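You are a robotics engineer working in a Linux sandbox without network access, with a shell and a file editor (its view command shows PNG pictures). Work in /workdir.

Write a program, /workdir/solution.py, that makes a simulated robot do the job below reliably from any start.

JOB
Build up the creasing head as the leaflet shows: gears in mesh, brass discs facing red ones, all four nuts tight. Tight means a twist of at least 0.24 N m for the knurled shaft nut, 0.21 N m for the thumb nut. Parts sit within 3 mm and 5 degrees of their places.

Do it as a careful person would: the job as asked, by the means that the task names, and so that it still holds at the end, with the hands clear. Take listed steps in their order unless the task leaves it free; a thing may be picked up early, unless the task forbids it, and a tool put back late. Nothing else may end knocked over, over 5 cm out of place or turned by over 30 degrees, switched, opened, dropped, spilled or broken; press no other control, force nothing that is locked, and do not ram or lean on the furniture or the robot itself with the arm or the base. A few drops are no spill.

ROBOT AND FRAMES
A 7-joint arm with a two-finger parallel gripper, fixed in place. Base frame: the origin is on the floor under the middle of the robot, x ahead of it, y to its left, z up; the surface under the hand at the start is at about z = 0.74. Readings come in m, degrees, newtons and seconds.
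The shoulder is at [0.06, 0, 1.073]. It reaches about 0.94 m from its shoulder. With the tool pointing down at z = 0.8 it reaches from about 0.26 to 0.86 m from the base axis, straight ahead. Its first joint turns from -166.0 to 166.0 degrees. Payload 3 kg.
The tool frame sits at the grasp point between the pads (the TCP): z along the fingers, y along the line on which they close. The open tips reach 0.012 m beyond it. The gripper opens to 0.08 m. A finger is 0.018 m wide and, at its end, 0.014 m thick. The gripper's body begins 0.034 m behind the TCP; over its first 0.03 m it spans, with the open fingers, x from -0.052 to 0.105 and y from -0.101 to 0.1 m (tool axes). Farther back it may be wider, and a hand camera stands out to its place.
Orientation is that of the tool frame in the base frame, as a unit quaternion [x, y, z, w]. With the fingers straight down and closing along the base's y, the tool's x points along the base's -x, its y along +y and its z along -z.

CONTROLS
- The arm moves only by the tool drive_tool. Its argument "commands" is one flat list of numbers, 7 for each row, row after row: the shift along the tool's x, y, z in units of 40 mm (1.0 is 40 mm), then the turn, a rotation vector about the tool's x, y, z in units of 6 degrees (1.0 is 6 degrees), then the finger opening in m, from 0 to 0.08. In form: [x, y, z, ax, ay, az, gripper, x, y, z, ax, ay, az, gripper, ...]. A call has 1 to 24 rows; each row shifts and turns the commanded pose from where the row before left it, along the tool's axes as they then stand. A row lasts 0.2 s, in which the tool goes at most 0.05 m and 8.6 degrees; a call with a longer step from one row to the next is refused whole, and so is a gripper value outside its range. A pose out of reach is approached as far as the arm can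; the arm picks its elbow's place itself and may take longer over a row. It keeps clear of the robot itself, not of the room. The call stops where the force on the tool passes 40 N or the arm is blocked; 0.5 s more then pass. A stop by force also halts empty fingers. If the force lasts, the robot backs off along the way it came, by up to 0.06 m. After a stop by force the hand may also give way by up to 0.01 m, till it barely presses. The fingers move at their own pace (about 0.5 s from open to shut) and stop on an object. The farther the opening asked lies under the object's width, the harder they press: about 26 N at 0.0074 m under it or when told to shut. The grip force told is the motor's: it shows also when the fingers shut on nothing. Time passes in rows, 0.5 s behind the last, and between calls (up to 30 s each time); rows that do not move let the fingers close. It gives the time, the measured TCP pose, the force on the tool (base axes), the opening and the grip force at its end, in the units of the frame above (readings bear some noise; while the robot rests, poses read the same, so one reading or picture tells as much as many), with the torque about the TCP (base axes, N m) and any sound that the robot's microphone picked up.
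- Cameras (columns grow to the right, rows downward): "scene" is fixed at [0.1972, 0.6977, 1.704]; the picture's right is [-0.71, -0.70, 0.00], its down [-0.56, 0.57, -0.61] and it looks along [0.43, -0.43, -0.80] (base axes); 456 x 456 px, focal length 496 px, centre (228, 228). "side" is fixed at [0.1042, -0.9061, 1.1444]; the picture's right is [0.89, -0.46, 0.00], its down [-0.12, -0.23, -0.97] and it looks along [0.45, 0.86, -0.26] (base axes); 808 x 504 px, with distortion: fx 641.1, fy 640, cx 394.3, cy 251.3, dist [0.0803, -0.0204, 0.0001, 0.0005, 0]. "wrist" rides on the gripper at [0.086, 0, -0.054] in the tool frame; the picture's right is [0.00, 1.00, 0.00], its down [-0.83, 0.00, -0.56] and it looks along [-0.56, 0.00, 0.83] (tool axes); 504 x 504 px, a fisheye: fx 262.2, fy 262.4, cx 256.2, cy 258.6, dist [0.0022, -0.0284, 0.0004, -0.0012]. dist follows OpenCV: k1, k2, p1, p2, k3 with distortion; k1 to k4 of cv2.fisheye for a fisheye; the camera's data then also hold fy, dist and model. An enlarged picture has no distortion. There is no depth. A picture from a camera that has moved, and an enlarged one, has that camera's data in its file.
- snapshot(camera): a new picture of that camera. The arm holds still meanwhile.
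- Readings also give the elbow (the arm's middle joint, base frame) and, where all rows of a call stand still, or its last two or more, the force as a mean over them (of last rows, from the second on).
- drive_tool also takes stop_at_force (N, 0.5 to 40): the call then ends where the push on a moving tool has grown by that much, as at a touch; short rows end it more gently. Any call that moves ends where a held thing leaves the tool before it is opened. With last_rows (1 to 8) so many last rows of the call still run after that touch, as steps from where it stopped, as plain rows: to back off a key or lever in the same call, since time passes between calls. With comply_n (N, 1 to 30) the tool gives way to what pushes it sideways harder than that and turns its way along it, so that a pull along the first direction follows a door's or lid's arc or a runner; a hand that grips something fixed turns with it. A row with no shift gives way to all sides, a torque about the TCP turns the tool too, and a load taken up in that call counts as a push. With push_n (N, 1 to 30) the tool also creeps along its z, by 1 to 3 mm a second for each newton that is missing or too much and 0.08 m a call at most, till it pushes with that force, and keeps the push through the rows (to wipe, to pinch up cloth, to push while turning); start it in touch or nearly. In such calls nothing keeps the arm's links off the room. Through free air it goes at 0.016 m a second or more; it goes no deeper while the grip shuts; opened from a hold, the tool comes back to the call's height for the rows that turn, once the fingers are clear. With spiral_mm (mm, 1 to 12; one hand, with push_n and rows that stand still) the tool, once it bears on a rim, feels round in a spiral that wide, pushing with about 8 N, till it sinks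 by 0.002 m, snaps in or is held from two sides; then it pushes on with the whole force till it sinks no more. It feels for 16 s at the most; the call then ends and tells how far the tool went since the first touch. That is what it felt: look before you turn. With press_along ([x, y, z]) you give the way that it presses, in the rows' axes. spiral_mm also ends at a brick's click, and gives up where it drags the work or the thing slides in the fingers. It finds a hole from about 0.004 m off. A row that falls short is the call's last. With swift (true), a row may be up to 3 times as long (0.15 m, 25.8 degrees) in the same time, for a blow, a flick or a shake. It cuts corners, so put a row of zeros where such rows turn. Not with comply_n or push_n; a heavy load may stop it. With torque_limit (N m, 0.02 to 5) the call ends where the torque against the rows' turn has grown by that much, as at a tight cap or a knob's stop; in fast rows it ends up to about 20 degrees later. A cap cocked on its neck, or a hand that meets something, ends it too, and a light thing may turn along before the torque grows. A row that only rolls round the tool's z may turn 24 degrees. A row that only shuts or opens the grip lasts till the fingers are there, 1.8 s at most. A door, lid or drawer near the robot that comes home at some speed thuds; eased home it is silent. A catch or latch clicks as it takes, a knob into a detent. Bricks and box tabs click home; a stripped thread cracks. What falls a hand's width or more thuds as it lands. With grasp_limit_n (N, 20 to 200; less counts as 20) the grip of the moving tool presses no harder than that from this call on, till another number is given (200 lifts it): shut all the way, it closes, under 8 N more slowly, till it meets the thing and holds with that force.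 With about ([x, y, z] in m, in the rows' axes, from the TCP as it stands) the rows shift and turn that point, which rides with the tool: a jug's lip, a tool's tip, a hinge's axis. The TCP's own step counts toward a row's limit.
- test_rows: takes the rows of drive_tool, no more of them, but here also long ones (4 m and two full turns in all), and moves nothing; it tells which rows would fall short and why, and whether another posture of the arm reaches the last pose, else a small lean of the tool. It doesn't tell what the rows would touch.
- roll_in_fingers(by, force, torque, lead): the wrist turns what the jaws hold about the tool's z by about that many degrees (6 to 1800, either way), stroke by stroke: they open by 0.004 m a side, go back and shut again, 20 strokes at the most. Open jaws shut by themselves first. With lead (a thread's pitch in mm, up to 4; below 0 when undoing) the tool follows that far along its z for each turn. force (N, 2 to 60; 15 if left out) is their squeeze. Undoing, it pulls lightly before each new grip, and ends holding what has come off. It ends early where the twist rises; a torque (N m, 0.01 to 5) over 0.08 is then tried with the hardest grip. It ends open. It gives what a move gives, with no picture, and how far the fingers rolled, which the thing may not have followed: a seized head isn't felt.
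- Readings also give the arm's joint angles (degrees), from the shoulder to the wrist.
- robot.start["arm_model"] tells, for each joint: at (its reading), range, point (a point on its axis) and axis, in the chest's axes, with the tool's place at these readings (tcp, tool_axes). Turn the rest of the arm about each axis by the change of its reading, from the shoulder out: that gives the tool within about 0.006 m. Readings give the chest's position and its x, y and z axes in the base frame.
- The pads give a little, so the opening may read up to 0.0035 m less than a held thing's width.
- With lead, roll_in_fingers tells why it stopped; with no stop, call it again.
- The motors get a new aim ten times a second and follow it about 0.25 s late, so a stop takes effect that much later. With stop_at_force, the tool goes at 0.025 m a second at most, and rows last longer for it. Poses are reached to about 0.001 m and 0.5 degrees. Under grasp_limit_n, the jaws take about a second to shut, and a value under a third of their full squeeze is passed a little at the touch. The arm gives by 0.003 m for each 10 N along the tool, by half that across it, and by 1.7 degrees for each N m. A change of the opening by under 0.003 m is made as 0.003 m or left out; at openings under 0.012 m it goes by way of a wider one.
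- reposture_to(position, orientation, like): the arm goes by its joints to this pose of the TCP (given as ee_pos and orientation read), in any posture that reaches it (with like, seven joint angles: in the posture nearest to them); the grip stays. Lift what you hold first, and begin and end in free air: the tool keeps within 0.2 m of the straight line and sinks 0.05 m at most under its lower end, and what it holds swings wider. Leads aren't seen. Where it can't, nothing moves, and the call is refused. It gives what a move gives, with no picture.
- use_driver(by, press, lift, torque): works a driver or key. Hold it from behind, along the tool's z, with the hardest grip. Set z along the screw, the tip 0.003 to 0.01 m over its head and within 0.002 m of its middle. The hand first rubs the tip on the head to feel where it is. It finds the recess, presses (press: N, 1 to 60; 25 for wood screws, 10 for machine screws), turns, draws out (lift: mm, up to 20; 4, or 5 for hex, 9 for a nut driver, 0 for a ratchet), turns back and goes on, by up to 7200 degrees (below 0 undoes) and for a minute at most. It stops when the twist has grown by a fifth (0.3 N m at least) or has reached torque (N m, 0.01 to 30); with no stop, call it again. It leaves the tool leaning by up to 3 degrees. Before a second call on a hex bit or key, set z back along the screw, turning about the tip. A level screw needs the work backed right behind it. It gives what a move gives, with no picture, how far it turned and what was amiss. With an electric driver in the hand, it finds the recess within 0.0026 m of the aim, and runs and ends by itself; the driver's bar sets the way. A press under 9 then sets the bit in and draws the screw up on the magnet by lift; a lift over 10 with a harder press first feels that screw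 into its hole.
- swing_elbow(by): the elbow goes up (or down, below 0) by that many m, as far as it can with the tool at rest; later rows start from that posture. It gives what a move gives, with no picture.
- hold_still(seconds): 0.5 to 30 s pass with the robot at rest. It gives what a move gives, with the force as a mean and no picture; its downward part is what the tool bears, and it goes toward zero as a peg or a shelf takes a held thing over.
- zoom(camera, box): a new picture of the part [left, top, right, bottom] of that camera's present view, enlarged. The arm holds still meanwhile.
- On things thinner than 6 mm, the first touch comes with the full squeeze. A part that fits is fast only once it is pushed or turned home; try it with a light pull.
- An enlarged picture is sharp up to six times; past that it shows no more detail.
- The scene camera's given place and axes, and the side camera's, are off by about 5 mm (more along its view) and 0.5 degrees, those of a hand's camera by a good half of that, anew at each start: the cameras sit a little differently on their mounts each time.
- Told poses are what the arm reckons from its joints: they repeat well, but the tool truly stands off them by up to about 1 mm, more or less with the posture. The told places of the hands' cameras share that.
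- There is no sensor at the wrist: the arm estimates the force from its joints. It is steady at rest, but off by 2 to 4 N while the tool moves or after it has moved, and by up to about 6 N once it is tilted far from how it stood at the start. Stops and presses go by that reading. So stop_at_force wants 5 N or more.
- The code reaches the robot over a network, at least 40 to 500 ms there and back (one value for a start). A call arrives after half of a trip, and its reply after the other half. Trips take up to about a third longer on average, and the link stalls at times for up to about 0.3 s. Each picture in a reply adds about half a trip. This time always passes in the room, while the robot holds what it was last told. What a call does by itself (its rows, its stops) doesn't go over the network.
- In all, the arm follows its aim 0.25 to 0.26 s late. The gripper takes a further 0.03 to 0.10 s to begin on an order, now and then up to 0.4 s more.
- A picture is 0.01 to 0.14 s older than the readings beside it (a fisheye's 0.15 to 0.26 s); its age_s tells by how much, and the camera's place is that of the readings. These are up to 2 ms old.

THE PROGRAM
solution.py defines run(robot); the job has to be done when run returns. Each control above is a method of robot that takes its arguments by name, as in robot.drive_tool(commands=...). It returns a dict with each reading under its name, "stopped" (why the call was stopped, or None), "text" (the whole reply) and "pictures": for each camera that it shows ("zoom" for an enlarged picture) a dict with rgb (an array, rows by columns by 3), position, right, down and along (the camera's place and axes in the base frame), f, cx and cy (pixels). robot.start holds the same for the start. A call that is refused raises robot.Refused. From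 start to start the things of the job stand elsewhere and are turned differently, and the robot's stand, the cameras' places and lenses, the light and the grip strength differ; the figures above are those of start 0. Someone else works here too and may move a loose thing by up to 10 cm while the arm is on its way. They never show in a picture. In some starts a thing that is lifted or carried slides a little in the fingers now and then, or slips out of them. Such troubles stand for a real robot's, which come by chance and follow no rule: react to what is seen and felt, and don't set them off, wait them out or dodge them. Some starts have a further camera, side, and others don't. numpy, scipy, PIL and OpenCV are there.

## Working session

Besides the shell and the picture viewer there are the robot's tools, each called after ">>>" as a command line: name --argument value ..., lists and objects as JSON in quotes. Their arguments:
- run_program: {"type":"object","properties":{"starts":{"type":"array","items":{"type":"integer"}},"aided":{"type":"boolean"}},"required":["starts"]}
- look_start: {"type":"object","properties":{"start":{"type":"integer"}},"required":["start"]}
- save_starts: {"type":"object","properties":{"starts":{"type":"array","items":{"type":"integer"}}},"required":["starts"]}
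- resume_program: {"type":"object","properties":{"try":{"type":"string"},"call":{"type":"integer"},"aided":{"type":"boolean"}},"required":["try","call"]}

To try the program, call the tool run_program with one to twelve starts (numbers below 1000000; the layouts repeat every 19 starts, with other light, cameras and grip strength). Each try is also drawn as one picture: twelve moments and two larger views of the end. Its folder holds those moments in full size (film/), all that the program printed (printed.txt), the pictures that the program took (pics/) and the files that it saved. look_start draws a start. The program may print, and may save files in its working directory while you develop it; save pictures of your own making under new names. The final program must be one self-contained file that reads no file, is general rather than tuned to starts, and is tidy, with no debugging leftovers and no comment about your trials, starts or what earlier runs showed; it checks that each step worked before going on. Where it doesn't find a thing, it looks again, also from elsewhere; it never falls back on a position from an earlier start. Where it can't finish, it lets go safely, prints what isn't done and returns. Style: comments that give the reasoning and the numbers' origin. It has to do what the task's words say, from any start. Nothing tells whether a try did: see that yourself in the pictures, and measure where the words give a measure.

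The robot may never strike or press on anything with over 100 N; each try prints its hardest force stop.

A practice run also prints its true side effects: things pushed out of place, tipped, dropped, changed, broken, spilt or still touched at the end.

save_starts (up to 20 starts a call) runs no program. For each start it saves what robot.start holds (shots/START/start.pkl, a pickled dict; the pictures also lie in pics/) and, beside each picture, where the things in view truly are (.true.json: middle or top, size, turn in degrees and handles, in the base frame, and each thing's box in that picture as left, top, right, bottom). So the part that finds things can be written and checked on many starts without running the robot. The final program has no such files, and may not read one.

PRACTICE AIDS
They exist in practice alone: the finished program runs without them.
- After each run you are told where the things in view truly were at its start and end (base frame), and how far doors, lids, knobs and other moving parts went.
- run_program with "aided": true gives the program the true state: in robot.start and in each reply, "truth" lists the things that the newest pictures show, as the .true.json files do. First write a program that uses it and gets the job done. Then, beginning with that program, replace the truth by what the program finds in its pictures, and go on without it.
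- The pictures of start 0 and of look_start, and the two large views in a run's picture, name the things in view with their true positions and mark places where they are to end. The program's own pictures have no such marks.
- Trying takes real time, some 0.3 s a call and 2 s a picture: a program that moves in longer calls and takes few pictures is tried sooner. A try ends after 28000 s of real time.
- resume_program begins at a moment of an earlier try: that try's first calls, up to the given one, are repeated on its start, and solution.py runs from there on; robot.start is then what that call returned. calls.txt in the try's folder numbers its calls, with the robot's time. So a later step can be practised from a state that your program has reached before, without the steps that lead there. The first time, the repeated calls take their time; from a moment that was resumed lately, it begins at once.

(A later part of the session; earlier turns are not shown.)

```bash
cd /workdir && cat src/e_bench.py src/f_arm.py
```

```text
# ---------------------------------------------------------------- room for the hand
LEAST_ROOM = -2.5 * MM      # in the tightest spots, half of the margins may be given up
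FRONT_STEP = 5 * MM
FRONT_X, FRONT_Y = np.arange(-0.4, -0.08, FRONT_STEP), np.arange(-0.4, 0.4, FRONT_STEP)


def column(foot, radius, low, high):
    """Points on an upright cylinder, under 6 mm apart round it and 12 mm apart along it."""
    angles = np.linspace(0, 2 * np.pi, int(radius / MM) + 4, endpoint=False)
    rim = foot + radius * np.stack([np.cos(angles), np.sin(angles), 0 * angles], 1)
    return (rim + np.arange(high, low, -12 * MM)[:, None, None] * UP).reshape(-1, 3)


def slab(frame, half, top):
    """Points on the upper edges of a block."""
    x, y = (np.linspace(-h, h, int(h / (3 * MM)) + 2) for h in half)
    return np.concatenate([frame.at(x, side * half[1], top) for side in (-1, 1)]
                          + [frame.at(side * half[0], y, top) for side in (-1, 1)])


@dataclass(frozen=True)
class Grasp:
    """How the hand stands at a part. In tight spots it may stay higher by `lift`, or stand
    off along the closing line by `aside`, so that one finger draws the part in. A fallen ring
    is stood up by tilting the hand on by `swing`."""
    yaw: float
    tilt: float = 0.0
    opening: float = OPEN
    lift: float = 0.0
    aside: float = 0.0
    swing: float = 0.0

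    @property
    def axes(self):
        return facing(self.yaw, self.tilt)

    @property
    def plain(self):
        return not (self.tilt or self.lift or self.aside or self.swing)

    def place(self, spot):
        """The TCP with the pads' ends round `spot` and their lowest corner just off the table."""
        _, y, z = self.axes.T
        height = -z[2] * TIP_LENGTH + np.hypot(*z[:2]) * 9 * MM + TIP_GAP + self.lift
        return spot - 6 * MM * z * [1, 1, 0] + self.aside * y + height * UP


def shallow_lift(kind):
    """The pads keep 6 mm of a part; the brass disc's rib lies 7 mm under its top."""
    return kind.height - TIP_GAP - (8.6 * MM if kind is BRASS else 6 * MM)


class Bench:
    """What is known of the table: the base, how far it is built up, the leaflet, the parts."""

    def __init__(self, base, shoulder):
        self.base, self.shoulder, self.swivel = base, shoulder, 0.0
        self.leaflet = None
        self.parts = []
        self.stack = {-1: WASHER_TOP, 1: WASHER_TOP}
        self.bridged = False
        self.bare = np.zeros((len(FRONT_X), len(FRONT_Y)), bool)

    @property
    def front(self):
        """The table in front of the base; `bare` tells where it was last seen so."""
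        return self.base.at(FRONT_X[:, None], FRONT_Y, 0)

    def take_in(self, plan):
        """Brings the list of parts up to date with a new picture."""
        found = plan.rings() + plan.bars()

        def outdated(old):
            for new in found:
                apart = np.linalg.norm(new.place - old.place)
                if old.kind is new.kind and (old.kind is BAR or apart < 1.5 * old.kind.radius):
                    return apart > 1.5 * new.doubt or new.doubt < 1.3 * old.doubt
            seen, bare = plan.at(column(old.place, 0.75 * old.kind.radius, 0, 1 * MM))
            return bare.sum() > 0.6 * len(seen)

        self.parts = distinct([part for part in self.parts if not outdated(part)] + found)
        seen, bare = plan.at(self.front)
        self.bare[seen] = bare[seen]

    def built_up(self, part):
        """The bench at its fullest when that part's turn comes."""
        later = copy(self)
        later.parts, later.stack, later.bridged = [part], {-1: STACK_TOP, 1: STACK_TOP}, part.kind is THUMB_NUT
        return later

    def hides(self, eye, points, plate):
        hidden = self.base.hides(eye, points, max(self.stack.values()), plate)
        return hidden | leaflet_hides(self.leaflet, eye, points) if self.leaflet else hidden

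    def free_spots(self, kind, near):
        """Where a part could be put down: in front of the base, within easy reach, with bare
        table all round it. The nearest come first. The bar is to lie along the base."""
        taken = ~self.bare
        for x, y, _ in self.base.local(self.loose_points()):
            taken[np.abs(FRONT_X - x) < FRONT_STEP] |= np.abs(FRONT_Y - y) < FRONT_STEP
        free = cv2.distanceTransform(np.pad(np.uint8(~taken), 1), cv2.DIST_L2, 5)[1:-1, 1:-1] * FRONT_STEP
        if kind is BAR:
            free = cv2.erode(free, np.ones((1, int(2 * (BAR_HALF - BAR.radius) / FRONT_STEP))))
        spots, free = self.front[::3, ::3].reshape(-1, 3), free[::3, ::3].ravel() - kind.radius
        reach = np.linalg.norm((spots - self.shoulder)[:, :2], axis=1)
        good = (free > 10 * MM) & (reach > 0.36) & (reach < 0.7) & (self.base.local(spots)[:, 0] < -0.14)
        cost = np.linalg.norm(spots - near, axis=1) + 20 * np.maximum(35 * MM - free, 0)
        return spots[good][np.argsort(cost[good])]

    def loose_points(self, without=None):
        points = [np.zeros((0, 3))]
        for part in self.parts:
            if part is without:
                continue
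            if part.kind is BAR:
                points.append(slab(Frame(part.place, part.yaw), (BAR_HALF, BAR.radius), BAR.height))
            else:
                points.append(column(part.place, part.kind.radius, 5 * MM, part.height))
        return np.concatenate(points)

    def obstacles(self, without=None):
        """Points on all that stands on the table. Each thing is taken as solid from its top
        down, so a pose that is free can also be reached from straight above."""
        base = self.base
        points = [self.loose_points(without), slab(base, PLATE_HALF, PLATE_TOP), slab(base, TAB_HALF, TAB_TOP)]
        for side in (-1, 1):
            shaft, post = base.at(0, side * SHAFT_Y, 0), base.at(0, side * POST_Y, 0)
            points += [column(shaft, SHAFT_RADIUS, PLATE_TOP, SHAFT_TOP),
                       column(shaft, RED.radius, PLATE_TOP, self.stack[side]),
                       column(post, POST_RADIUS, PLATE_TOP, POST_TOP), column(post, STUD_RADIUS, POST_TOP, STUD_TOP)]
            if self.stack[side] > WASHER_TOP:
                points.append(column(shaft, GEAR.radius, WASHER_TOP, WASHER_TOP + GEAR.height))
            if self.bridged:
                points.append(column(post, THUMB_NUT.radius, POST_TOP, STUD_TOP))
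        if self.bridged:
            points += [slab(base, (BAR.radius, BAR_HALF), top) for top in np.arange(POST_TOP + BAR.height, 0, -0.02)]
        if self.leaflet:
            face = on_leaflet(np.linspace(-1, 1, 31)[:, None] * LEAFLET_HALF, np.linspace(0, LEAFLET_HEIGHT, 22))
            points.append(self.leaflet.at(*face.T))
        return np.concatenate(points)

    def room(self, place, axes, opening, points, least=-1.0):
        """How much more room than it needs the robot has at a pose; the sum is cut short once
        that is under `least`. Fingers need 3 mm and the hand 5. A touch of the wrist or forearm
        isn't felt, so they need 5 mm with the elbow 4 degrees to either side as well."""
        room = min(lowest(HAND, place, axes) - self.base.origin[2] - 6 * MM,
                   gap(HAND, place, axes, points) - 5 * MM)
        if room > least:
            room = min(room, gap(fingers(opening), place, axes, points) - 3 * MM)
        for swivel in (self.swivel - 4, self.swivel + 4):
            if room > least:
                links = posture(self.shoulder, place, axes, swivel)
                if links is None:
                    return -1.0
                room = min(room, gap(WRIST, *links[0], points) - 5 * MM, gap(FOREARM, *links[1], points) - 5 * MM)
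        return room

    def yaws(self, place, usual, step=7.5):
        """The yaws that the last joint allows there (-209..119 degrees, less a margin), in steps
        from the usual one, the nearest first."""
        bearing = np.degrees(np.arctan2(*(place - self.shoulder)[1::-1]))
        yaws = usual + step * np.arange(-int(360 / step), int(360 / step) + 1)
        return sorted(yaws[(yaws > bearing - 105) & (yaws < bearing + 195)], key=lambda yaw: abs(yaw - usual))

    def roomiest(self, groups, spot):
        """Goes through groups of grasps, the most wanted first, till one has 3 mm of room to
        spare. A later group has to be clearly better. Gives the grasp, or None, and its room."""
        points = self.obstacles()
        best, most = None, LEAST_ROOM
        for group in groups:
            least = most + (1 * MM if best else 0)
            for grasp in group:
                room = self.room(grasp.place(spot), grasp.axes, grasp.opening, points, least)
                if room > least:
                    best, most, least = grasp, room, room + 0.2 * MM
                    if room > 3 * MM:
                        return best, most
            if most > 0.5 * MM and (best.plain or best.swing):
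                break
        return best, most

    def righting(self, part, opening):
        """Grasps across a fallen ring from which tilting the hand stands it up, the least tilted
        first. The hand clears the table from -24 to 44 degrees, and a ring that is let go
        leaning by under 27 drops on its face: even the tallest topples only from 45 on."""
        grasps = []
        for yaw, tilt in product(self.yaws(part.place, part.yaw, 180), sorted(range(-24, 45, 4), key=abs)):
            level = wrap(tilt - part.lean * np.cos(np.radians(yaw - part.yaw)) - 10, 180) + 10
            end = np.clip(level, -24, 44)
            if abs(level - end) < 27:
                grasps.append(Grasp(yaw, tilt, opening, swing=end - tilt))
        return sorted(grasps, key=lambda grasp: abs(grasp.tilt) + abs(grasp.tilt + grasp.swing) - 2 * abs(grasp.swing))

    def grasp(self, part):
        """The best way to take a part: upright and deep if that can be done."""
        kind = part.kind
        if kind is BAR or part.lean > 45:
            yaws = self.yaws(part.place, part.yaw, 180 if kind is BAR else 90)
        else:
            yaws = self.yaws(part.place, self.base.yaw + 90)
        openings = [min(2 * kind.radius + extra, OPEN) for extra in (16 * MM, 9 * MM)]
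        shallow, aside = shallow_lift(kind), OPEN / 2 - kind.radius - 6.5 * MM

        def groups():
            if part.lean:
                yield from ([grasp] for grasp in self.righting(part, openings[0]))
            for lift, asides in ((0, [0]), (shallow, [0]), (shallow, [-aside, aside])):
                for tilt in range(0, 45, 4):
                    yield [Grasp(yaw, sign * tilt, opening, lift, off) for off in asides
                           for opening in ([OPEN] if off else openings)
                           for yaw in yaws for sign in ((1, -1) if tilt else (1,))]

        return self.roomiest(groups(), part.place)

    def drag(self, part):
        """For a part that the fingers cannot get round: a trail of (grasp, shift) on which a
        fingertip on its top draws it to, or towards, a place where it can be taken. Or None."""
        kind, points = part.kind, self.obstacles(without=part)
        if kind is BAR:
            yaws, takes = (self.yaws(part.place, part.yaw + turned, 180) for turned in (90, 0))
            tips, swerves = [(OPEN, 0)], [0]
            body = [-BAR_HALF, BAR_HALF, -BAR.radius, BAR.radius, -0.03, 0.03, 0]
        else:
            yaws, takes = (self.yaws(part.place, self.base.yaw, step) for step in (7.5, 15))
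            # Standing 10 mm off the part's middle gains reach, and does not yet tip it.
            tips = [(0, 0)] + [(OPEN, side * (FINGERTIP + off)) for off in (0, 10 * MM) for side in (-1, 1)]
            swerves = [0, -3, 3]
            body = [-kind.radius, kind.radius, -kind.radius, kind.radius, -0.03, 0.03, kind.radius]
        tilts, wide = sorted(range(-36, 37, 4), key=abs), min(2 * kind.radius + 16 * MM, OPEN)

        def room(grasp, by, least=LEAST_ROOM):
            return min(self.room(grasp.place(part.place + by), grasp.axes, grasp.opening, points, least), 3 * MM)

        def leeway(by):
            return min(gap(np.array([body]), part.place + by, turn("z", part.yaw), points), 4 * MM)

        def trail(touch, shifts):
            """The hand swerves on the way as it has to, and goes till it would get cramped."""
            steps, least = [(touch, np.zeros(3))], min(room(touch, 0), 0) - 0.3 * MM
            for by in shifts:
                touch = max((replace(touch, yaw=touch.yaw + swerve, tilt=touch.tilt + lean)
                             for swerve in swerves for lean in (0, -2, 2)), key=lambda grasp: room(grasp, by))
                if room(touch, by) < max(least, LEAST_ROOM):
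                    break
                steps.append((touch, by))
            return steps

        touches = [Grasp(yaw, tilt, opening, part.height - TIP_GAP, aside)
                   for tilt in tilts for opening, aside in tips for yaw in yaws]
        touches = sorted(touches, key=lambda touch: -room(touch, 0))[:4]
        touches = [touch for touch in touches if room(touch, 0) > LEAST_ROOM]
        upright = [Grasp(yaw, 0, wide) for yaw in takes]
        askew = [Grasp(yaw, tilt, wide, shallow_lift(kind)) for tilt in tilts[:9] for yaw in takes]
        lengths, best, least = np.arange(5, 121, 5)[:, None] * MM, None, np.inf
        for grasps, wanted in ((upright, 2 * MM), (askew, -0.5 * MM)):
            for way in turn("z", self.base.yaw + np.arange(0, 360, 15)[:, None])[:, :, 0]:
                shifts = list(takewhile(lambda by: leeway(by) > leeway(0) - 0.5 * MM, lengths * way))
                count = next((count for count in range(4, len(shifts) + 1, 2)
                              if any(room(grasp, shifts[count - 1], wanted) > wanted for grasp in grasps)), 0)
                steps = max((trail(touch, shifts[:count]) for touch in touches), key=len, default=[])
                # A step that is left for a further drag counts as ten.
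                cost = count + 10 * (count + 1 - len(steps))
                if len(steps) > 2 and cost < least:
                    best, least = steps, cost
            if least <= len(lengths):
                break
        return best


# ---------------------------------------------------------------- moving and looking
class Arm:
    """Drives the tool to poses given as place, yaw and tilt. Rows are relative, so it keeps
    track of the pose, and takes it anew from each picture and after each stop."""

    def __init__(self, robot):
        self.robot, self.reading = robot, robot.start
        self.lens = robot.start["pictures"]["wrist"]
        self.mount = np.zeros(6)
        self.opening = OPEN
        self.shoulder = np.add(robot.start["arm_model"]["point"][1], robot.start["chest position"])
        self.seats = []
        self.take_reading()
        self.take_pose(View(self.lens))

    def take_reading(self):
        self.place = np.array(self.reading["ee_pos"], float)
        self.axes = Rotation.from_quat(self.reading["orientation"]).as_matrix()

    def take_pose(self, view):
        """The camera's told pose is steadier than the tool's. The mean over all pictures of how
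        the two differ is the camera's seat on the hand, and with it one gives the other."""
        self.take_reading()
        self.seats.append(np.vstack([view.told_eye - self.place, view.told_axes]) @ self.axes)
        seat = np.mean(self.seats, 0)
        self.seat = seat[0], Rotation.from_matrix(seat[1:]).as_matrix()
        self.axes = view.told_axes.T @ self.seat[1]
        self.place = view.told_eye - self.axes @ self.seat[0]

    def view_from(self, place, axes):
        """The hand camera as it would stand with the tool at that pose."""
        right, down, along = self.seat[1] @ axes.T
        told = dict(self.lens, position=place + axes @ self.seat[0], right=right, down=down, along=along)
        return View(told, self.mount)

    def bearing(self, place):
        return np.degrees(np.arctan2(*(place - self.shoulder)[1::-1]))

    @property
    def yaw(self):
        """The yaw as the last joint has it: within 180 degrees of its range's middle."""
        middle = self.bearing(self.place) + 45
        return middle + wrap(np.degrees(np.arctan2(-self.axes[0, 1], self.axes[1, 1])) - middle)

    @property
    def tilt(self):
        return np.degrees(np.arctan2(self.axes[2, 0], -self.axes[2, 2]))

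    @property
    def swivel(self):
        """The elbow's swivel, as posture() takes it, from the joint angles."""
        model, turned, shift, pivots = self.robot.start["arm_model"], np.eye(3), np.zeros(3), []
        for at, point, axis, angle in zip(model["at"], model["point"], model["axis"], self.reading["joint angles"]):
            pivots.append(turned @ point + shift)
            step = Rotation.from_rotvec(unit(turned @ axis) * (angle - at), degrees=True).as_matrix()
            turned, shift = step @ turned, step @ (shift - pivots[-1]) + pivots[-1]
        elbow, line = pivots[3] - pivots[1], unit(pivots[4] - pivots[1])
        up = unit(UP - line[2] * line)
        return np.degrees(np.arctan2(elbow @ np.cross(line, up), elbow @ up))

    @property
    def hand(self):
        return self.place, self.axes, self.opening

    @property
    def width(self):
        return self.reading["gripper_width"]

    @property
    def force(self):
        return np.array(self.reading["contact_force"], float)

    @property
    def twist(self):
        return self.reading["torque"][2]

    def follow(self, poses, **options):
        """Goes through (place, axes, opening), a row each. Tells whether it got to the end."""
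        for first in range(0, len(poses), 24):
            rows = []
            for place, axes, self.opening in poses[first:first + 24]:
                spin = Rotation.from_matrix(self.axes.T @ axes).as_rotvec(degrees=True)
                rows += [*(place - self.place) @ self.axes / 0.04, *spin / 6, self.opening]
                self.place, self.axes = np.array(place, float), axes
            self.reading = self.robot.drive_tool(commands=[round(float(v), 6) for v in rows], **options)
            if self.reading["stopped"] or any("out of reach" in key for key in self.reading):
                self.take_reading()
                return False
        return True

    def path(self, place, yaw, tilt, step):
        """Poses on the way, curved round the shoulder so that all of them are within reach."""
        def polar(point):
            return [np.hypot(*(point - self.shoulder)[:2]), self.bearing(point), point[2]]

        start, end = np.array([*polar(self.place), self.yaw, self.tilt]), np.array([*polar(place), yaw, tilt])
        change = end - start
        length = np.linalg.norm([change[0], np.radians(change[1]) * max(start[0], end[0]), change[2]])
        count = int(max(length / step, np.hypot(*change[3:]) / 8.0)) + 1
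        return [(self.shoulder * [1, 1, 0] + turn("z", bearing) @ [radius, 0, z], facing(*angles))
                for radius, bearing, z, *angles in start + change * np.arange(1, count + 1)[:, None] / count]

    def move(self, place, yaw=None, tilt=None, opening=None, step=0.048, **options):
        yaw, tilt = self.yaw if yaw is None else yaw, self.tilt if tilt is None else tilt
        opening = self.opening if opening is None else opening
        return self.follow([(*pose, opening) for pose in self.path(place, yaw, tilt, step)], **options)

    def shift(self, by, step=0.048, **options):
        """A straight move that leaves the tool's axes as they are."""
        count = int(np.linalg.norm(by) / step) + 1
        return self.follow([(self.place + by * (k + 1) / count, self.axes, self.opening) for k in range(count)],
                           **options)

    def grip(self, opening):
        self.follow([(self.place, self.axes, opening)])

    def roll(self, degrees, **options):
        """Turns about the tool's z, clockwise as seen from above, in rows of 24 degrees at most."""
        count = int(abs(degrees) / 23.9) + 1
        turns = turn("z", degrees * np.arange(1, count + 1)[:, None] / count)
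        return self.follow([(self.place, self.axes @ turned, self.opening) for turned in turns], **options)

    def lift_elbow(self):
        self.reading = self.robot.swing_elbow(by=0.15)
        self.take_reading()

    def rest(self):
        """Lets the readings settle."""
        self.reading = self.robot.hold_still(seconds=0.5)

    def look(self, points=None):
        """A picture from the hand camera: all of its view, or enlarged round the points."""
        time.sleep(0.3)     # its pictures are up to 0.26 s old
        if points is None:
            picture = self.robot.snapshot(camera="wrist")["pictures"]["wrist"]
        else:
            pixels = self.view_from(self.place, self.axes).project(np.array(points))
            pixels = np.clip(pixels[pixels[:, 0] > -1e3].reshape(-1, 2), 0, 504)
            middle = (pixels.min(0) + pixels.max(0)) / 2 if len(pixels) else np.full(2, 252.0)
            # Under 84 of the 504 px (six times) nothing is gained.
            half = min(np.abs(pixels - middle).max(initial=39) + 3, 252)
            middle = np.clip(middle, half, 504 - half)
            box = [int(v) for v in (*(middle - half), *(middle + half))]
            picture = self.robot.zoom(camera="wrist", box=box)["pictures"]["zoom"]
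        view = View(picture, self.mount)
        self.take_pose(view)
        return view
```

```bash
cd /workdir && cat src/g_shapes.py src/h_base.py
```

```text
# ---------------------------------------------------------------- the parts' outlines
# In a part's own frame: z up from the middle of its underside, x along the bar or a gear's tooth.
def turned_outline(profile, eye, count=40):
    """What shows of a turned part. The profile lists (radius, height) from the underside's
    rim round the outside to the bore; an edge shows where a face next to it does, unless a
    higher rim covers it."""
    corners = np.array(profile) * MM
    sides = np.diff(np.vstack([corners[0] * [0, 1], corners, corners[-1] * [1, 0]]), axis=0)
    normals = unit(sides[:, ::-1] * [1, -1])
    angles = (np.arange(count) + 0.5) * 2 * np.pi / count
    radial = np.stack([np.cos(angles), np.sin(angles), 0 * angles], 1)
    outline = []
    for k, (radius, z) in enumerate(corners):
        rays = unit(eye - radius * radial - z * UP)
        shows = (normals[k:k + 2] @ [np.sum(rays * radial, 1), rays[:, 2]]).max(0) > 0.1
        for rim, level in corners[k + 1:-2]:
            if eye[2] > level:
                shows &= np.hypot(*(radius * radial + rays * (level - z) / rays[:, 2:]).T[:2]) > rim + 0.1 * MM
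        outline.append(arc(z * UP, radius, angles[shows]))
        if k and normals[k, 0] > 0.95 and sides[k, 1] > 5.5 * MM:
            outline += flanks(np.zeros(3), radius, z - sides[k, 1], z, eye, count=int(sides[k, 1] / (3 * MM)) + 1)
    return outline


def outline_of(kind, eye):
    """A part's edges as seen from `eye`."""
    round_about = np.linspace(0, 2 * np.pi, 20, endpoint=False)
    top = kind.height * UP
    if kind is BAR:
        outline = [arc(top + [x, 0, 0], radius, round_about) for x, radius in BAR_HOLES]
        for side in (-1, 1):
            x, y = np.array([BAR_HALF, 0, 0]), np.array([0, BAR.radius, 0])
            outline += [segment(top + side * y - x, top + side * y + x, side * unit(y), count=30),
                        segment(top + side * x - y, top + side * x + y, side * unit(x), count=5)]
        return outline
    outline = turned_outline(kind.profile, eye)
    if kind is GEAR:
        outline = outline[-2:] + [arc(top, GEAR_GROOVE, round_about)]
        for tooth in turn("z", np.arange(0, 360, TOOTH)[:, None]):
            for side in (-1, 1):
                root, tip = (tooth @ [radius, side * half, GEAR.height] for radius, half in TOOTH_FLANK)
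                outline.append(segment(root, tip, side * tooth[:, 1], count=2))
    return outline


@dataclass
class Sighting:
    """A part's pose as fitted, its shift (m) and its turns about x, y and z (degrees) from the
    expected one, and the share of its outline that was found."""
    place: np.ndarray
    axes: np.ndarray
    shift: np.ndarray
    turns: np.ndarray
    share: float


FIXED = (0, 0, 0.1)
ANY_TOOTH = (-9, 7.5, 1.5)
SURE = 0.4      # fits to a part that is there find over half of its outline, others under a quarter


def locate(view, kind, place, axes, shifts, turns, hides=None, frame=None):
    """Looks for a part near the pose (place, axes). `shifts` (mm, along the axes or those of
    `frame`) and `turns` each give three times from, to and step. All of these poses are tried,
    then the best is fitted, with the step as its leeway."""
    frame = axes if frame is None else frame

    def poses(off):
        return place + off[..., :3] @ frame.T, axes @ Rotation.from_euler("XYZ", off[..., 3:], degrees=True).as_matrix()

    def model(off):
        origin, turned = poses(off)
        return [(view, [(origin + points @ turned.T, tangents @ turned.T, outward @ turned.T, None)])]

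    def samples(off):
        origin, turned = poses(off)
        outline = outline_of(kind, (view.eye - origin) @ turned)
        local = [np.concatenate([edge[k] for edge in outline]) for k in range(3)]
        world = origin + local[0] @ turned.T
        shown = view.holds(view.project(world), 3)
        if hides:
            shown &= ~hides(world)
        return [values[shown] for values in local]

    ranges = np.vstack([np.array(shifts) * MM, turns])
    nothing = Sighting(place, axes, np.zeros(3), np.zeros(3), 0.0)
    points, tangents, outward = samples(np.zeros(6))
    if len(points) < 20:
        return nothing
    scale = view.focal[0] * MM / np.linalg.norm(place - view.eye)
    tries = np.stack(np.meshgrid(*[np.arange(low, high + step / 2, step) for low, high, step in ranges]), -1)
    tries = tries.reshape(-1, 6)
    normals = in_picture(view, model(np.zeros(6))[0][1])[1]
    origins, turned = poses(tries)
    off = tries[np.argmax(edge_scores(view, origins[:, None] + points @ turned.swapaxes(1, 2), normals, 0.4 * scale))]
    for reaches in ((1.2, 0.8), (0.6, 0.4, 0.3)):
        points, tangents, outward = samples(off)
        if len(points) < 20:
            return nothing
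        off, (hits,) = fit_outlines(model, off, ranges[:, 2], np.maximum(scale * np.array(reaches), 1.5))
    return Sighting(*poses(off), off[:3], off[3:], hits.mean())


def locate_fallen(view, kind, middle, table, hides):
    """Looks along the line of sight to `middle` for a ring that has been dropped: it may be level,
    lean, or lie on its side, on the table or on something as high as the base's plate.
    Gives the part and the share of its outline that was found."""
    ray = unit(middle - view.eye)
    right = unit(np.cross(ray, view.axes[1]))
    frame, sightings = np.stack([right, np.cross(ray, right), ray], 1), []
    shifts = [(-7.5, 7.5, 1.25)] * 2 + [(0, 0, 4)]
    turns = [(-6, 6, 6)] * 2 + [(-9, 4.5, 4.5) if kind is GEAR else FIXED]
    for lean, yaws in ((0, [0]), (18, range(0, 360, 60)), (36, range(0, 360, 30)), (90, range(0, 180, 18))):
        rest = kind.height / 2 * np.cos(np.radians(lean)) + kind.radius * np.sin(np.radians(lean))
        for yaw, floor in product(yaws, (0,) if lean == 36 else (0, PLATE_TOP)):
            axes = turn("z", yaw) @ turn("y", lean)
            axes = axes * [1, -1, -1] if axes[:, 2] @ ray > 0 else axes
            centre = view.eye + ray * (table + floor + rest - view.eye[2]) / ray[2]
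            sightings.append(locate(view, kind, centre - kind.height / 2 * axes[:, 2], axes, shifts, turns, hides, frame))
    seen = max(sightings, key=lambda seen: seen.share)
    centre, axis = seen.place + kind.height / 2 * seen.axes[:, 2], seen.axes[:, 2] * np.sign(seen.axes[2, 2])
    lean = np.degrees(np.arccos(axis[2]))
    part = Part(kind, centre, 1.5 * MM, np.degrees(np.arctan2(axis[1], axis[0])), lean if lean > 8 else 0.0)
    foot = centre[2] - part.height / 2
    part.place[2] = foot if foot > table + 4 * MM else table
    return part, seen.share


# ---------------------------------------------------------------- finding the base
def patches(mask, grid):
    """The middles of the mask's patches that are about as large as a label."""
    _, _, stats, middles = cv2.connectedComponentsWithStats(np.uint8(mask))
    step = grid[1, 0, 0] - grid[0, 0, 0]
    return [grid[0, 0] + step * np.array([middle[1], middle[0], 0])
            for area, middle in zip(stats[1:, 4] * step ** 2, middles[1:]) if 1e-4 <= area <= 9e-4]


def spot_base(view, table):
    """Looks for a red and a yellow label side by side at the edge of a green plate.
    Gives the share of the plate that shows green and the base, or None."""
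    grid = floor_grid(np.arange(-0.3, 1.1, 0.002), np.arange(-1.0, 1.0, 0.002), table + PLATE_TOP)
    rgb, seen = view.colours(grid)
    red, blue, _ = np.moveaxis(tint(rgb), -1, 0)
    yellows = patches(seen & (blue < -0.55) & (red > 0.1) & (red < 0.5), grid)
    plate = np.meshgrid(np.linspace(-0.025, 0.04, 8), np.linspace(-0.1, 0.1, 25))
    most, best = 0.35, None
    for first in patches(seen & (red > 0.5), grid):
        for second in yellows:
            span = second - first
            if abs(np.linalg.norm(span) - 2 * SHAFT_Y) < 10 * MM:
                labels = Frame((first + second) / 2, np.degrees(np.arctan2(-span[0], span[1])))
                base = Base(labels.at(-LABEL_X.mean(), 0, -PLATE_TOP), labels.yaw)
                rgb, shown = view.colours(base.at(*plate, PLATE_TOP))
                share = np.mean(shown & (tint(rgb)[..., 0] < -0.12) & (tint(rgb)[..., 1] < -0.05))
                if share > most:
                    most, best = share, base
    return most, best


def base_outline(base, eye):
    """The edges of the bare base: labels, plate, washers and uprights."""
    x, y, _ = base.axes.T
    round_about = np.linspace(0, 2 * np.pi, 20, endpoint=False)
    outline = []
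    for side in (-1, 1):
        label = base.at(LABEL_X[:, None], side * LABEL_Y, PLATE_TOP)
        for k, out in enumerate((-1, 1)):
            outline += [segment(*label[k], out * x, LESS_RED, 12), segment(*label[:, k], out * side * y, LESS_RED, 6)]
        ends = np.array([-1, 1])
        outline += [segment(*base.at(side * PLATE_HALF[0], ends * PLATE_HALF[1], PLATE_RIM), side * x, -LESS_RED, 20),
                    segment(*base.at(ends * PLATE_HALF[0], side * PLATE_HALF[1], PLATE_RIM), side * y, -LESS_RED, 10)]
        shaft, post = base.at(0, side * SHAFT_Y, 0), base.at(0, side * POST_Y, 0)
        outline += flanks(post, POST_RADIUS, PLATE_TOP + 10 * MM, POST_TOP, eye, BRIGHTER, 16)
        outline += flanks(shaft, SHAFT_RADIUS, PLATE_TOP, STACK_TOP - 4 * MM, eye, None, 10)
        outline += [arc(shaft + WASHER_RIM * UP, WASHER_RADIUS, round_about, -BRIGHTER),
                    arc(shaft + SHAFT_TOP * UP, SHAFT_TIP, round_about),
                    arc(post + STUD_TOP * UP, STUD_TIP, round_about), arc(post + POST_TOP * UP, POST_RADIUS, round_about)]
    return outline


def calibrate(views, base, mount, height_known):
    """Fits the base's place and the hand camera's mount to pictures taken with the hand turned
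    various ways. Gives both, and the share of the base's edges that were found."""
    def model(values):
        for view in views:
            view.set_mount(values[:6])
        return [(view, base_outline(Base(values[6:9], values[9]), view.eye)) for view in views]

    spread = [3 * MM] * 3 + [0.005] * 3 + [5 * MM, 5 * MM, 0.01 * MM if height_known else 2 * MM, 1.0]
    values, hits = fit_outlines(model, [*mount, *base.origin, base.yaw], spread, [10, 8, 6, 4, 3, 2, 2])
    return Base(values[6:9], values[9]), values[:6], np.concatenate(hits).mean()
```

```bash
cd /workdir && sed -n 1,340p src/i_job.py
```

```text
# ---------------------------------------------------------------- the job
TRAVEL = 0.24                       # the TCP's height on the way: a held part clears the studs by 40 mm
HOVER = 45 * MM                     # over a grasp: the fingers clear the tallest loose part
DEPTH = TIP_LENGTH + TIP_GAP        # from the TCP to the underside of a part taken off the table
RELEASE = SHAFT_TOP - 28 * MM       # the TCP's lowest over a shaft: the palm clears its tip by 6 mm
LAYERS = [(GEAR, GEAR), (BLUE, BLUE), (RED, BRASS), (YELLOW, YELLOW), (RED, BRASS), (GREEN, GREEN), (RED, BRASS)]


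@dataclass(frozen=True)
class Thread:
    """Where a nut goes: its underside's height as it meets the upright's tip, as the thread takes
    it, and when it is home. `swing` is how far the hand may turn to either side there."""
    nut: Kind
    y: float
    tip: float
    start: float
    seat: float
    pitch: float
    twist: float
    swing: float


ON_SHAFT = Thread(SHAFT_NUT, SHAFT_Y, SHAFT_TOP, 146 * MM, STACK_TOP, 1.75 * MM, 0.24, 50)
ON_STUD = Thread(THUMB_NUT, POST_Y, STUD_TOP, 180.5 * MM, POST_TOP + BAR.height, 1.25 * MM, 0.21, 119)


def loose(kind):
    """An opening that frees a part and still keeps the fingers off its neighbours."""
    return 2 * kind.radius + 10 * MM


def seated(seen, slack=2.5 * MM):
    return seen.share > 0.3 and abs(seen.shift[2]) < slack


class Mishap(Exception):
    """Something went wrong that another attempt may mend."""


class Stuck(Exception):
    """The job cannot go on."""


class Job:
    def __init__(self, robot):
        self.arm = Arm(robot)
        self.bench = None
        self.held = None            # the kind of part in the hand,
        self.grasp = None           # how it was taken
        self.upright = False        # whether it is square in the fingers
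        self.width = 0.0            # and how wide it read then
        self.dropped = None         # a kind of part that has slipped out and is not yet found
        self.left_at = None         # where a part left the fingers in the present step
        self.failures = []          # places where taking a part went wrong
        self.dragged = []           # kinds of which one has been dragged
        self.gear_turn = 0.0        # how the first gear's teeth stand
        self.underside = 0.0        # the height of the nut that is being run down

    @property
    def base(self):
        return self.bench.base

    @property
    def table(self):
        return self.base.origin[2]

    # ------------------------------------------------------------ moving
    def check(self, arrived=True):
        if self.held and self.arm.width < min(self.width / 2, 10 * MM):
            self.dropped, self.held, self.left_at = self.held, None, self.arm.place
            raise Mishap(f"the {self.dropped.name} slipped out of the fingers")
        if not arrived:
            raise Mishap(f"the arm did not get through: {self.arm.reading['stopped']}")

    def rise(self):
        climb = self.table + TRAVEL - self.arm.place[2]
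        if climb > 2 * MM:
            self.check(self.arm.shift(climb * UP, step=0.04))

    def travel(self, spot, yaw, tilt=0.0, opening=None, height=TRAVEL):
        """Goes straight up and then over to above the spot; by way of an inner circle if the
        leaflet is in the way or the arm too short."""
        arm, goal = self.arm, np.array([*spot[:2], self.table + height])
        self.rise()
        self.bench.swivel = arm.swivel
        points = self.bench.obstacles()
        if any(self.bench.room(*pose, OPEN, points) < 0 for pose in arm.path(goal, yaw, tilt, 0.05)[:-1]):
            here, there = (arm.shoulder * [1, 1, 0] + turn("z", arm.bearing(place)) @ [0.5, 0, goal[2]]
                           for place in (arm.place, goal))
            self.check(arm.move(here))
            self.check(arm.move(there, yaw, tilt))
        self.check(arm.move(goal, yaw, tilt, opening))
        self.bench.swivel = arm.swivel

    def lower(self, z, row=4 * MM):
        """Goes down to a height, and tells whether it got there without bearing on anything.
        A mere rub may stop it too, so it goes on slowly as long as that gains ground."""
        while True:
            before = self.arm.place[2]
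            arrived = self.arm.shift((z - before) * UP, row, stop_at_force=7)
            self.check()
            if arrived or before - self.arm.place[2] < 1.5 * MM:
                return arrived
            row = 1 * MM

    # ------------------------------------------------------------ looking
    def cover(self, view, place, axes, opening, plate=True):
        """What hides things in a picture from the hand at that pose, as a test for points."""
        return lambda points: (self.bench.hides(view.eye, points, plate)
                               | hand_hides(view.eye, points, place, axes, opening))

    def plan_of(self, view, *hand):
        middle = view.eye + 0.2 * view.axes[2]
        return Plan(view, [*middle[:2], self.table], 0.45, self.cover(view, *hand))

    def look_round(self):
        view = self.arm.look()
        self.bench.take_in(self.plan_of(view, *self.arm.hand))
        return view

    def find_base(self):
        """Spots the base in the first pictures, or else from further places."""
        arm, table = self.arm, 0.74     # as the task gives it; it is felt later
        pictures = arm.robot.start["pictures"]
        _, base = max((spot_base(View(picture), table) for picture in pictures.values()), key=lambda found: found[0])
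        for bearing in (0, -35, 35, -70, 70):
            if base:
                break
            arm.move(arm.shoulder * [1, 1, 0] + turn("z", bearing) @ [0.55, 0, table + 0.34], bearing, 0.0)
            _, base = spot_base(arm.look(), table)
        if not base:
            raise Stuck("the base is nowhere to be seen")
        self.bench = Bench(base, arm.shoulder)

    def feel_table(self):
        """The table's height as the arm reckons it, from a light touch with shut fingers."""
        spots = self.bench.free_spots(THUMB_NUT, self.base.origin)
        for spot in spots[:30:10]:
            self.travel(spot, self.arm.yaw, opening=0.0)
            self.check(self.arm.shift((HOVER + DEPTH - TRAVEL) * UP))
            if self.lower(self.table + DEPTH + 5 * MM) and not self.lower(self.table + DEPTH - 8 * MM, 1 * MM):
                self.arm.rest()
                return self.arm.reading["ee_pos"][2] - TIP_LENGTH
        raise Stuck("the table could not be felt")

    def survey(self):
        """Looks at the table from three sides and at the base from above, and works out the
        camera's mount, the base's place, the leaflet's and those of the parts."""
        arm = self.arm
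        self.find_base()
        shots, close = [], []
        side = np.sign(self.base.local(arm.place)[1]) or 1
        for y in (0.26 * side, 0, -0.26 * side):
            self.check(arm.move(self.base.at(-0.14, y, 0.34), self.base.yaw, 0.0))
            shots.append((arm.look(), arm.place, arm.axes, OPEN))
        for turned in (0, -85, 90, 175):
            self.check(arm.move(self.base.at(0, 0, 0.26), arm.bearing(self.base.origin) + turned))
            shots.append((arm.look(), arm.place, arm.axes, OPEN))
            if turned == 0:
                self.bench.base = spot_base(shots[-1][0], self.table)[1] or self.base
            if turned in (0, 175):
                close.append(arm.look(self.base.at(0, np.array([-1, 1]) * PLATE_HALF[1], PLATE_TOP)))
        views = [shot[0] for shot in shots] + close
        self.bench.base, arm.mount, share = calibrate(views, self.base, arm.mount, False)
        if share < 0.4:
            raise Stuck("what was taken for the base does not look like it from close by")
        self.bench.leaflet = find_leaflet([self.plan_of(*shot) for shot in shots[:3]], self.base)
        self.bench.take_in(self.plan_of(*shots[1]))
        # With the fingers always down, a lower camera and a higher table look the same.
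        felt = Base([*self.base.origin[:2], self.feel_table()], self.base.yaw)
        self.bench.base, arm.mount, _ = calibrate(views, felt, arm.mount, True)
        self.bench.parts = []
        for shot in shots:
            self.bench.take_in(self.plan_of(*shot))

    def search(self, kind):
        """Looks at the table from one place after another till a part of this kind shows."""
        base = self.base
        places = [base.at(x, y, 0) for x, y in ((-0.15, 0), (0, 0.2), (0, -0.2), (0.05, 0), (-0.15, 0.4), (-0.15, -0.4))]
        for turned in (0, 175, 90, -85):
            for place in places:
                if posture(self.arm.shoulder, place + 0.32 * UP, facing(self.arm.bearing(place) + turned), 0):
                    self.travel(place, self.arm.bearing(place) + turned, opening=OPEN, height=0.32)
                    self.look_round()
                    if any(part.kind is kind for part in self.bench.parts):
                        return
        raise Stuck(f"no {kind.name} is to be found")

    def find_dropped(self):
        """Looks from four sides for a part that has slipped out, till one of its kind turns up
        where none lay before. It need not be upright, nor on the bare table."""
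        arm, bench, kind, near = self.arm, self.bench, self.dropped, self.left_at
        known, self.dropped = [part.place for part in bench.parts if part.kind is kind], None
        spot = arm.shoulder + unit(near - arm.shoulder) * min(np.linalg.norm(near - arm.shoulder), 0.72)
        for turned in (0, 175, 90, -85):
            self.travel(spot, arm.bearing(spot) + turned, opening=OPEN, height=0.26)
            view = self.look_round()
            if any(part.kind is kind and all(np.linalg.norm(part.place - place) > 20 * MM for place in known)
                   for part in bench.parts):
                return
            plan = self.plan_of(view, *arm.hand, False)
            middles = [plan.grid[cell] for cell in plan.patches(kind)[1] if kind is not BAR]
            middles = [middle for middle in middles if np.hypot(*(middle - near)[:2]) < 0.25
                       and all(np.linalg.norm(middle - part.place) > 25 * MM for part in bench.parts)]
            for middle in middles[:2]:
                close = arm.look(column(middle, kind.radius + 15 * MM, 0, 1 * MM))
                part, share = locate_fallen(close, kind, middle, self.table, self.cover(close, *arm.hand, False))
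                if share > 0.5:
                    bench.parts.append(part)
                    return

    def inspect(self):
        """How the held part sits in the fingers, which it may have slid in."""
        arm, kind = self.arm, self.held
        view = arm.look([arm.place + 40 * MM * way for way in (*arm.axes.T[:2], *-arm.axes.T[:2])])
        return locate(view, kind, arm.place + DEPTH * arm.axes[:, 2], arm.axes * [-1, 1, -1],
                      [(-10, 10, 1), (0, 0, 1), (-10, 3, 1)], [FIXED, (-24, 24, 6), (-9, 6, 3) if kind is GEAR else FIXED])

    def behold(self, kind, seat):
        """Looks for a part at its seat on the base or up to 16 mm above it: from the front, and
        if that shows it badly, from either side of the front. Gives the best sighting."""
        highest, half = 16 * MM, BAR_HALF if kind is BAR else kind.radius + 10 * MM
        corners = [seat + self.base.axes @ [0, y, z] for y in (-half, half) for z in (0, highest + kind.height)]
        shifts = [(0, 0, 0.3), (0, 0, 0.3), (-2, highest / MM, 0.5)]
        turns = [FIXED, FIXED, ANY_TOOTH if kind is GEAR else FIXED]
        sightings = []
        for yaw in self.base.yaw + np.array([0, 20, -20]):
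            self.travel(seat - turn("z", yaw) @ [0.09, 0, 0], yaw, opening=OPEN,
                        height=max(TRAVEL, seat[2] - self.table + 0.11))
            sightings.append(locate(self.arm.look(corners), kind, seat, turn("z", self.base.yaw + 90), shifts, turns))
            if sightings[-1].share > SURE:
                break
        return max(sightings, key=lambda seen: seen.share)

    def look_for_lost(self, kind, seat):
        """If a part left the fingers over its seat in an earlier attempt: where it sits, or None."""
        if not self.held and self.left_at is not None and np.hypot(*(self.left_at - seat)[:2]) < 30 * MM:
            seen = self.behold(kind, seat)
            if seen.share > SURE:
                self.dropped = None
                return seen
        return None

    # ------------------------------------------------------------ taking parts off the table
    def choose(self, kind):
        """A part of this kind: one that has fallen on the base or another part, as it may be in
        the way; else the nearest that can be taken upright; else the one with most room."""
        if self.dropped:
            self.find_dropped()
        if not any(part.kind is kind for part in self.bench.parts):
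            self.search(kind)

        def failed(part):
            return sum(np.linalg.norm(part.place - place) < 20 * MM for place in self.failures)

        def rank(part):
            return failed(part), not self.fallen(part), np.linalg.norm(part.place - self.arm.place) + 20 * part.doubt

        self.bench.swivel = 0.0
        options = []
        for part in sorted((part for part in self.bench.parts if part.kind is kind), key=rank):
            grasp, room = self.bench.grasp(part)
            options.append((part, grasp, room))
            if grasp and (grasp.plain or self.fallen(part)):
                return options[-1]
        return max(options, key=lambda option: option[2] - failed(option[0]))

    def fallen(self, part):
        return part.lean > 0 or part.place[2] > self.table + 2 * MM

    def hover(self, part, grasp, room):
        """Brings the hand over the part, and looks where and how it now lies."""
        arm, bench, kind, goal = self.arm, self.bench, part.kind, grasp.place(part.place)
        self.travel(goal, grasp.yaw, grasp.tilt, grasp.opening)
        if abs(arm.swivel) > 4:
            arm.lift_elbow()
        down = (goal[2] + HOVER - arm.place[2]) * UP
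        self.check(arm.shift(down, 0.036) if room > 3 * MM else arm.shift(down, 0.02, stop_at_force=8))
        view = self.look_round()
        self.failures.append(part.place)
        near = [other for other in bench.parts if other.kind is kind and np.linalg.norm(other.place - part.place) < 20 * MM]
        if not near:
            raise Mishap(f"the {kind.name} is no longer where it was seen")
        rough = part if self.fallen(part) else near[0]
        bench.parts = [other for other in bench.parts if other not in near]
        seen = locate(view, kind, np.array([*rough.place[:2], self.table]), turn("z", rough.yaw),
                      [(-6, 6, 1), (-6, 6, 1), (0, 0, 0.2)],
                      [FIXED, FIXED, {GEAR: (-9, 6, 3), BAR: (-3, 3, 1)}.get(kind, FIXED)], self.cover(view, *arm.hand))
        part, share = Part(kind, np.array([*seen.place[:2], self.table]), 0.7 * MM, rough.yaw + seen.turns[2]), seen.share
        if share < 0.55 and kind is not BAR:
            middle = rough.place + rough.height / 2 * UP
            other, better = locate_fallen(view, kind, middle, self.table, self.cover(view, *arm.hand, False))
            if better > max(share + 0.1, 0.5):
                part, share = other, better
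        if share < SURE:
            raise Mishap(f"the {kind.name} cannot be made out from close by")
        self.failures.pop()
        bench.parts.append(part)
        return part

    def take(self, part, grasp, room):
        """Takes a part up. The way to do so is planned anew till the look from close by bears it out."""
        arm, bench = self.arm, self.bench
        for _ in range(4):
            planned, part = part, self.hover(part, grasp, room)
            turned = wrap(part.yaw - planned.yaw, 180) if part.kind is BAR or part.lean else 0.0
            grasp = replace(grasp, yaw=grasp.yaw + turned)
            goal, bench.swivel = grasp.place(part.place), arm.swivel
            if (abs(part.lean - planned.lean) < 8 and abs(turned) < 15
                    and bench.room(goal, grasp.axes, grasp.opening, bench.obstacles()) > min(room, 1 * MM) - 1.5 * MM):
                break
            grasp, room = bench.grasp(part)
            if not grasp:
                raise Mishap(f"there is no room for the hand at the {part.kind.name}")
        else:
            raise Mishap(f"the hand finds no way to the {part.kind.name}")
        self.check(arm.move(goal + HOVER * UP, grasp.yaw, grasp.tilt))
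        self.lower(goal[2])
        if arm.place[2] < goal[2] + 2.5 * MM:
            arm.grip(0.0)
            # The pads give by up to 3.5 mm.
            if -4 * MM < arm.width - 2 * part.kind.radius < 2 * MM or part.lean and arm.width > 8 * MM:
                bench.parts.remove(part)
                self.held, self.grasp, self.width = part.kind, grasp, arm.width
                self.upright = grasp.plain and not self.fallen(part)
                return
            arm.grip(grasp.opening)
        self.failures.append(part.place)
        raise Mishap(f"the fingers did not get round the {part.kind.name}")

    def set_down(self):
        """Puts the held part on a free spot in front of the base, level or as it lay."""
        arm, bench, kind = self.arm, self.bench, self.held
        for spot in bench.free_spots(kind, arm.place)[:200:4]:
            yaws = bench.yaws(spot, self.base.yaw + 90, 180) if kind is BAR else bench.yaws(spot, arm.yaw, 15)
            ways = [Grasp(yaw, self.grasp.tilt + self.grasp.swing, loose(kind), self.grasp.lift) for yaw in yaws]
            way, room = bench.roomiest([ways], spot)
            if room > 3 * MM:
```

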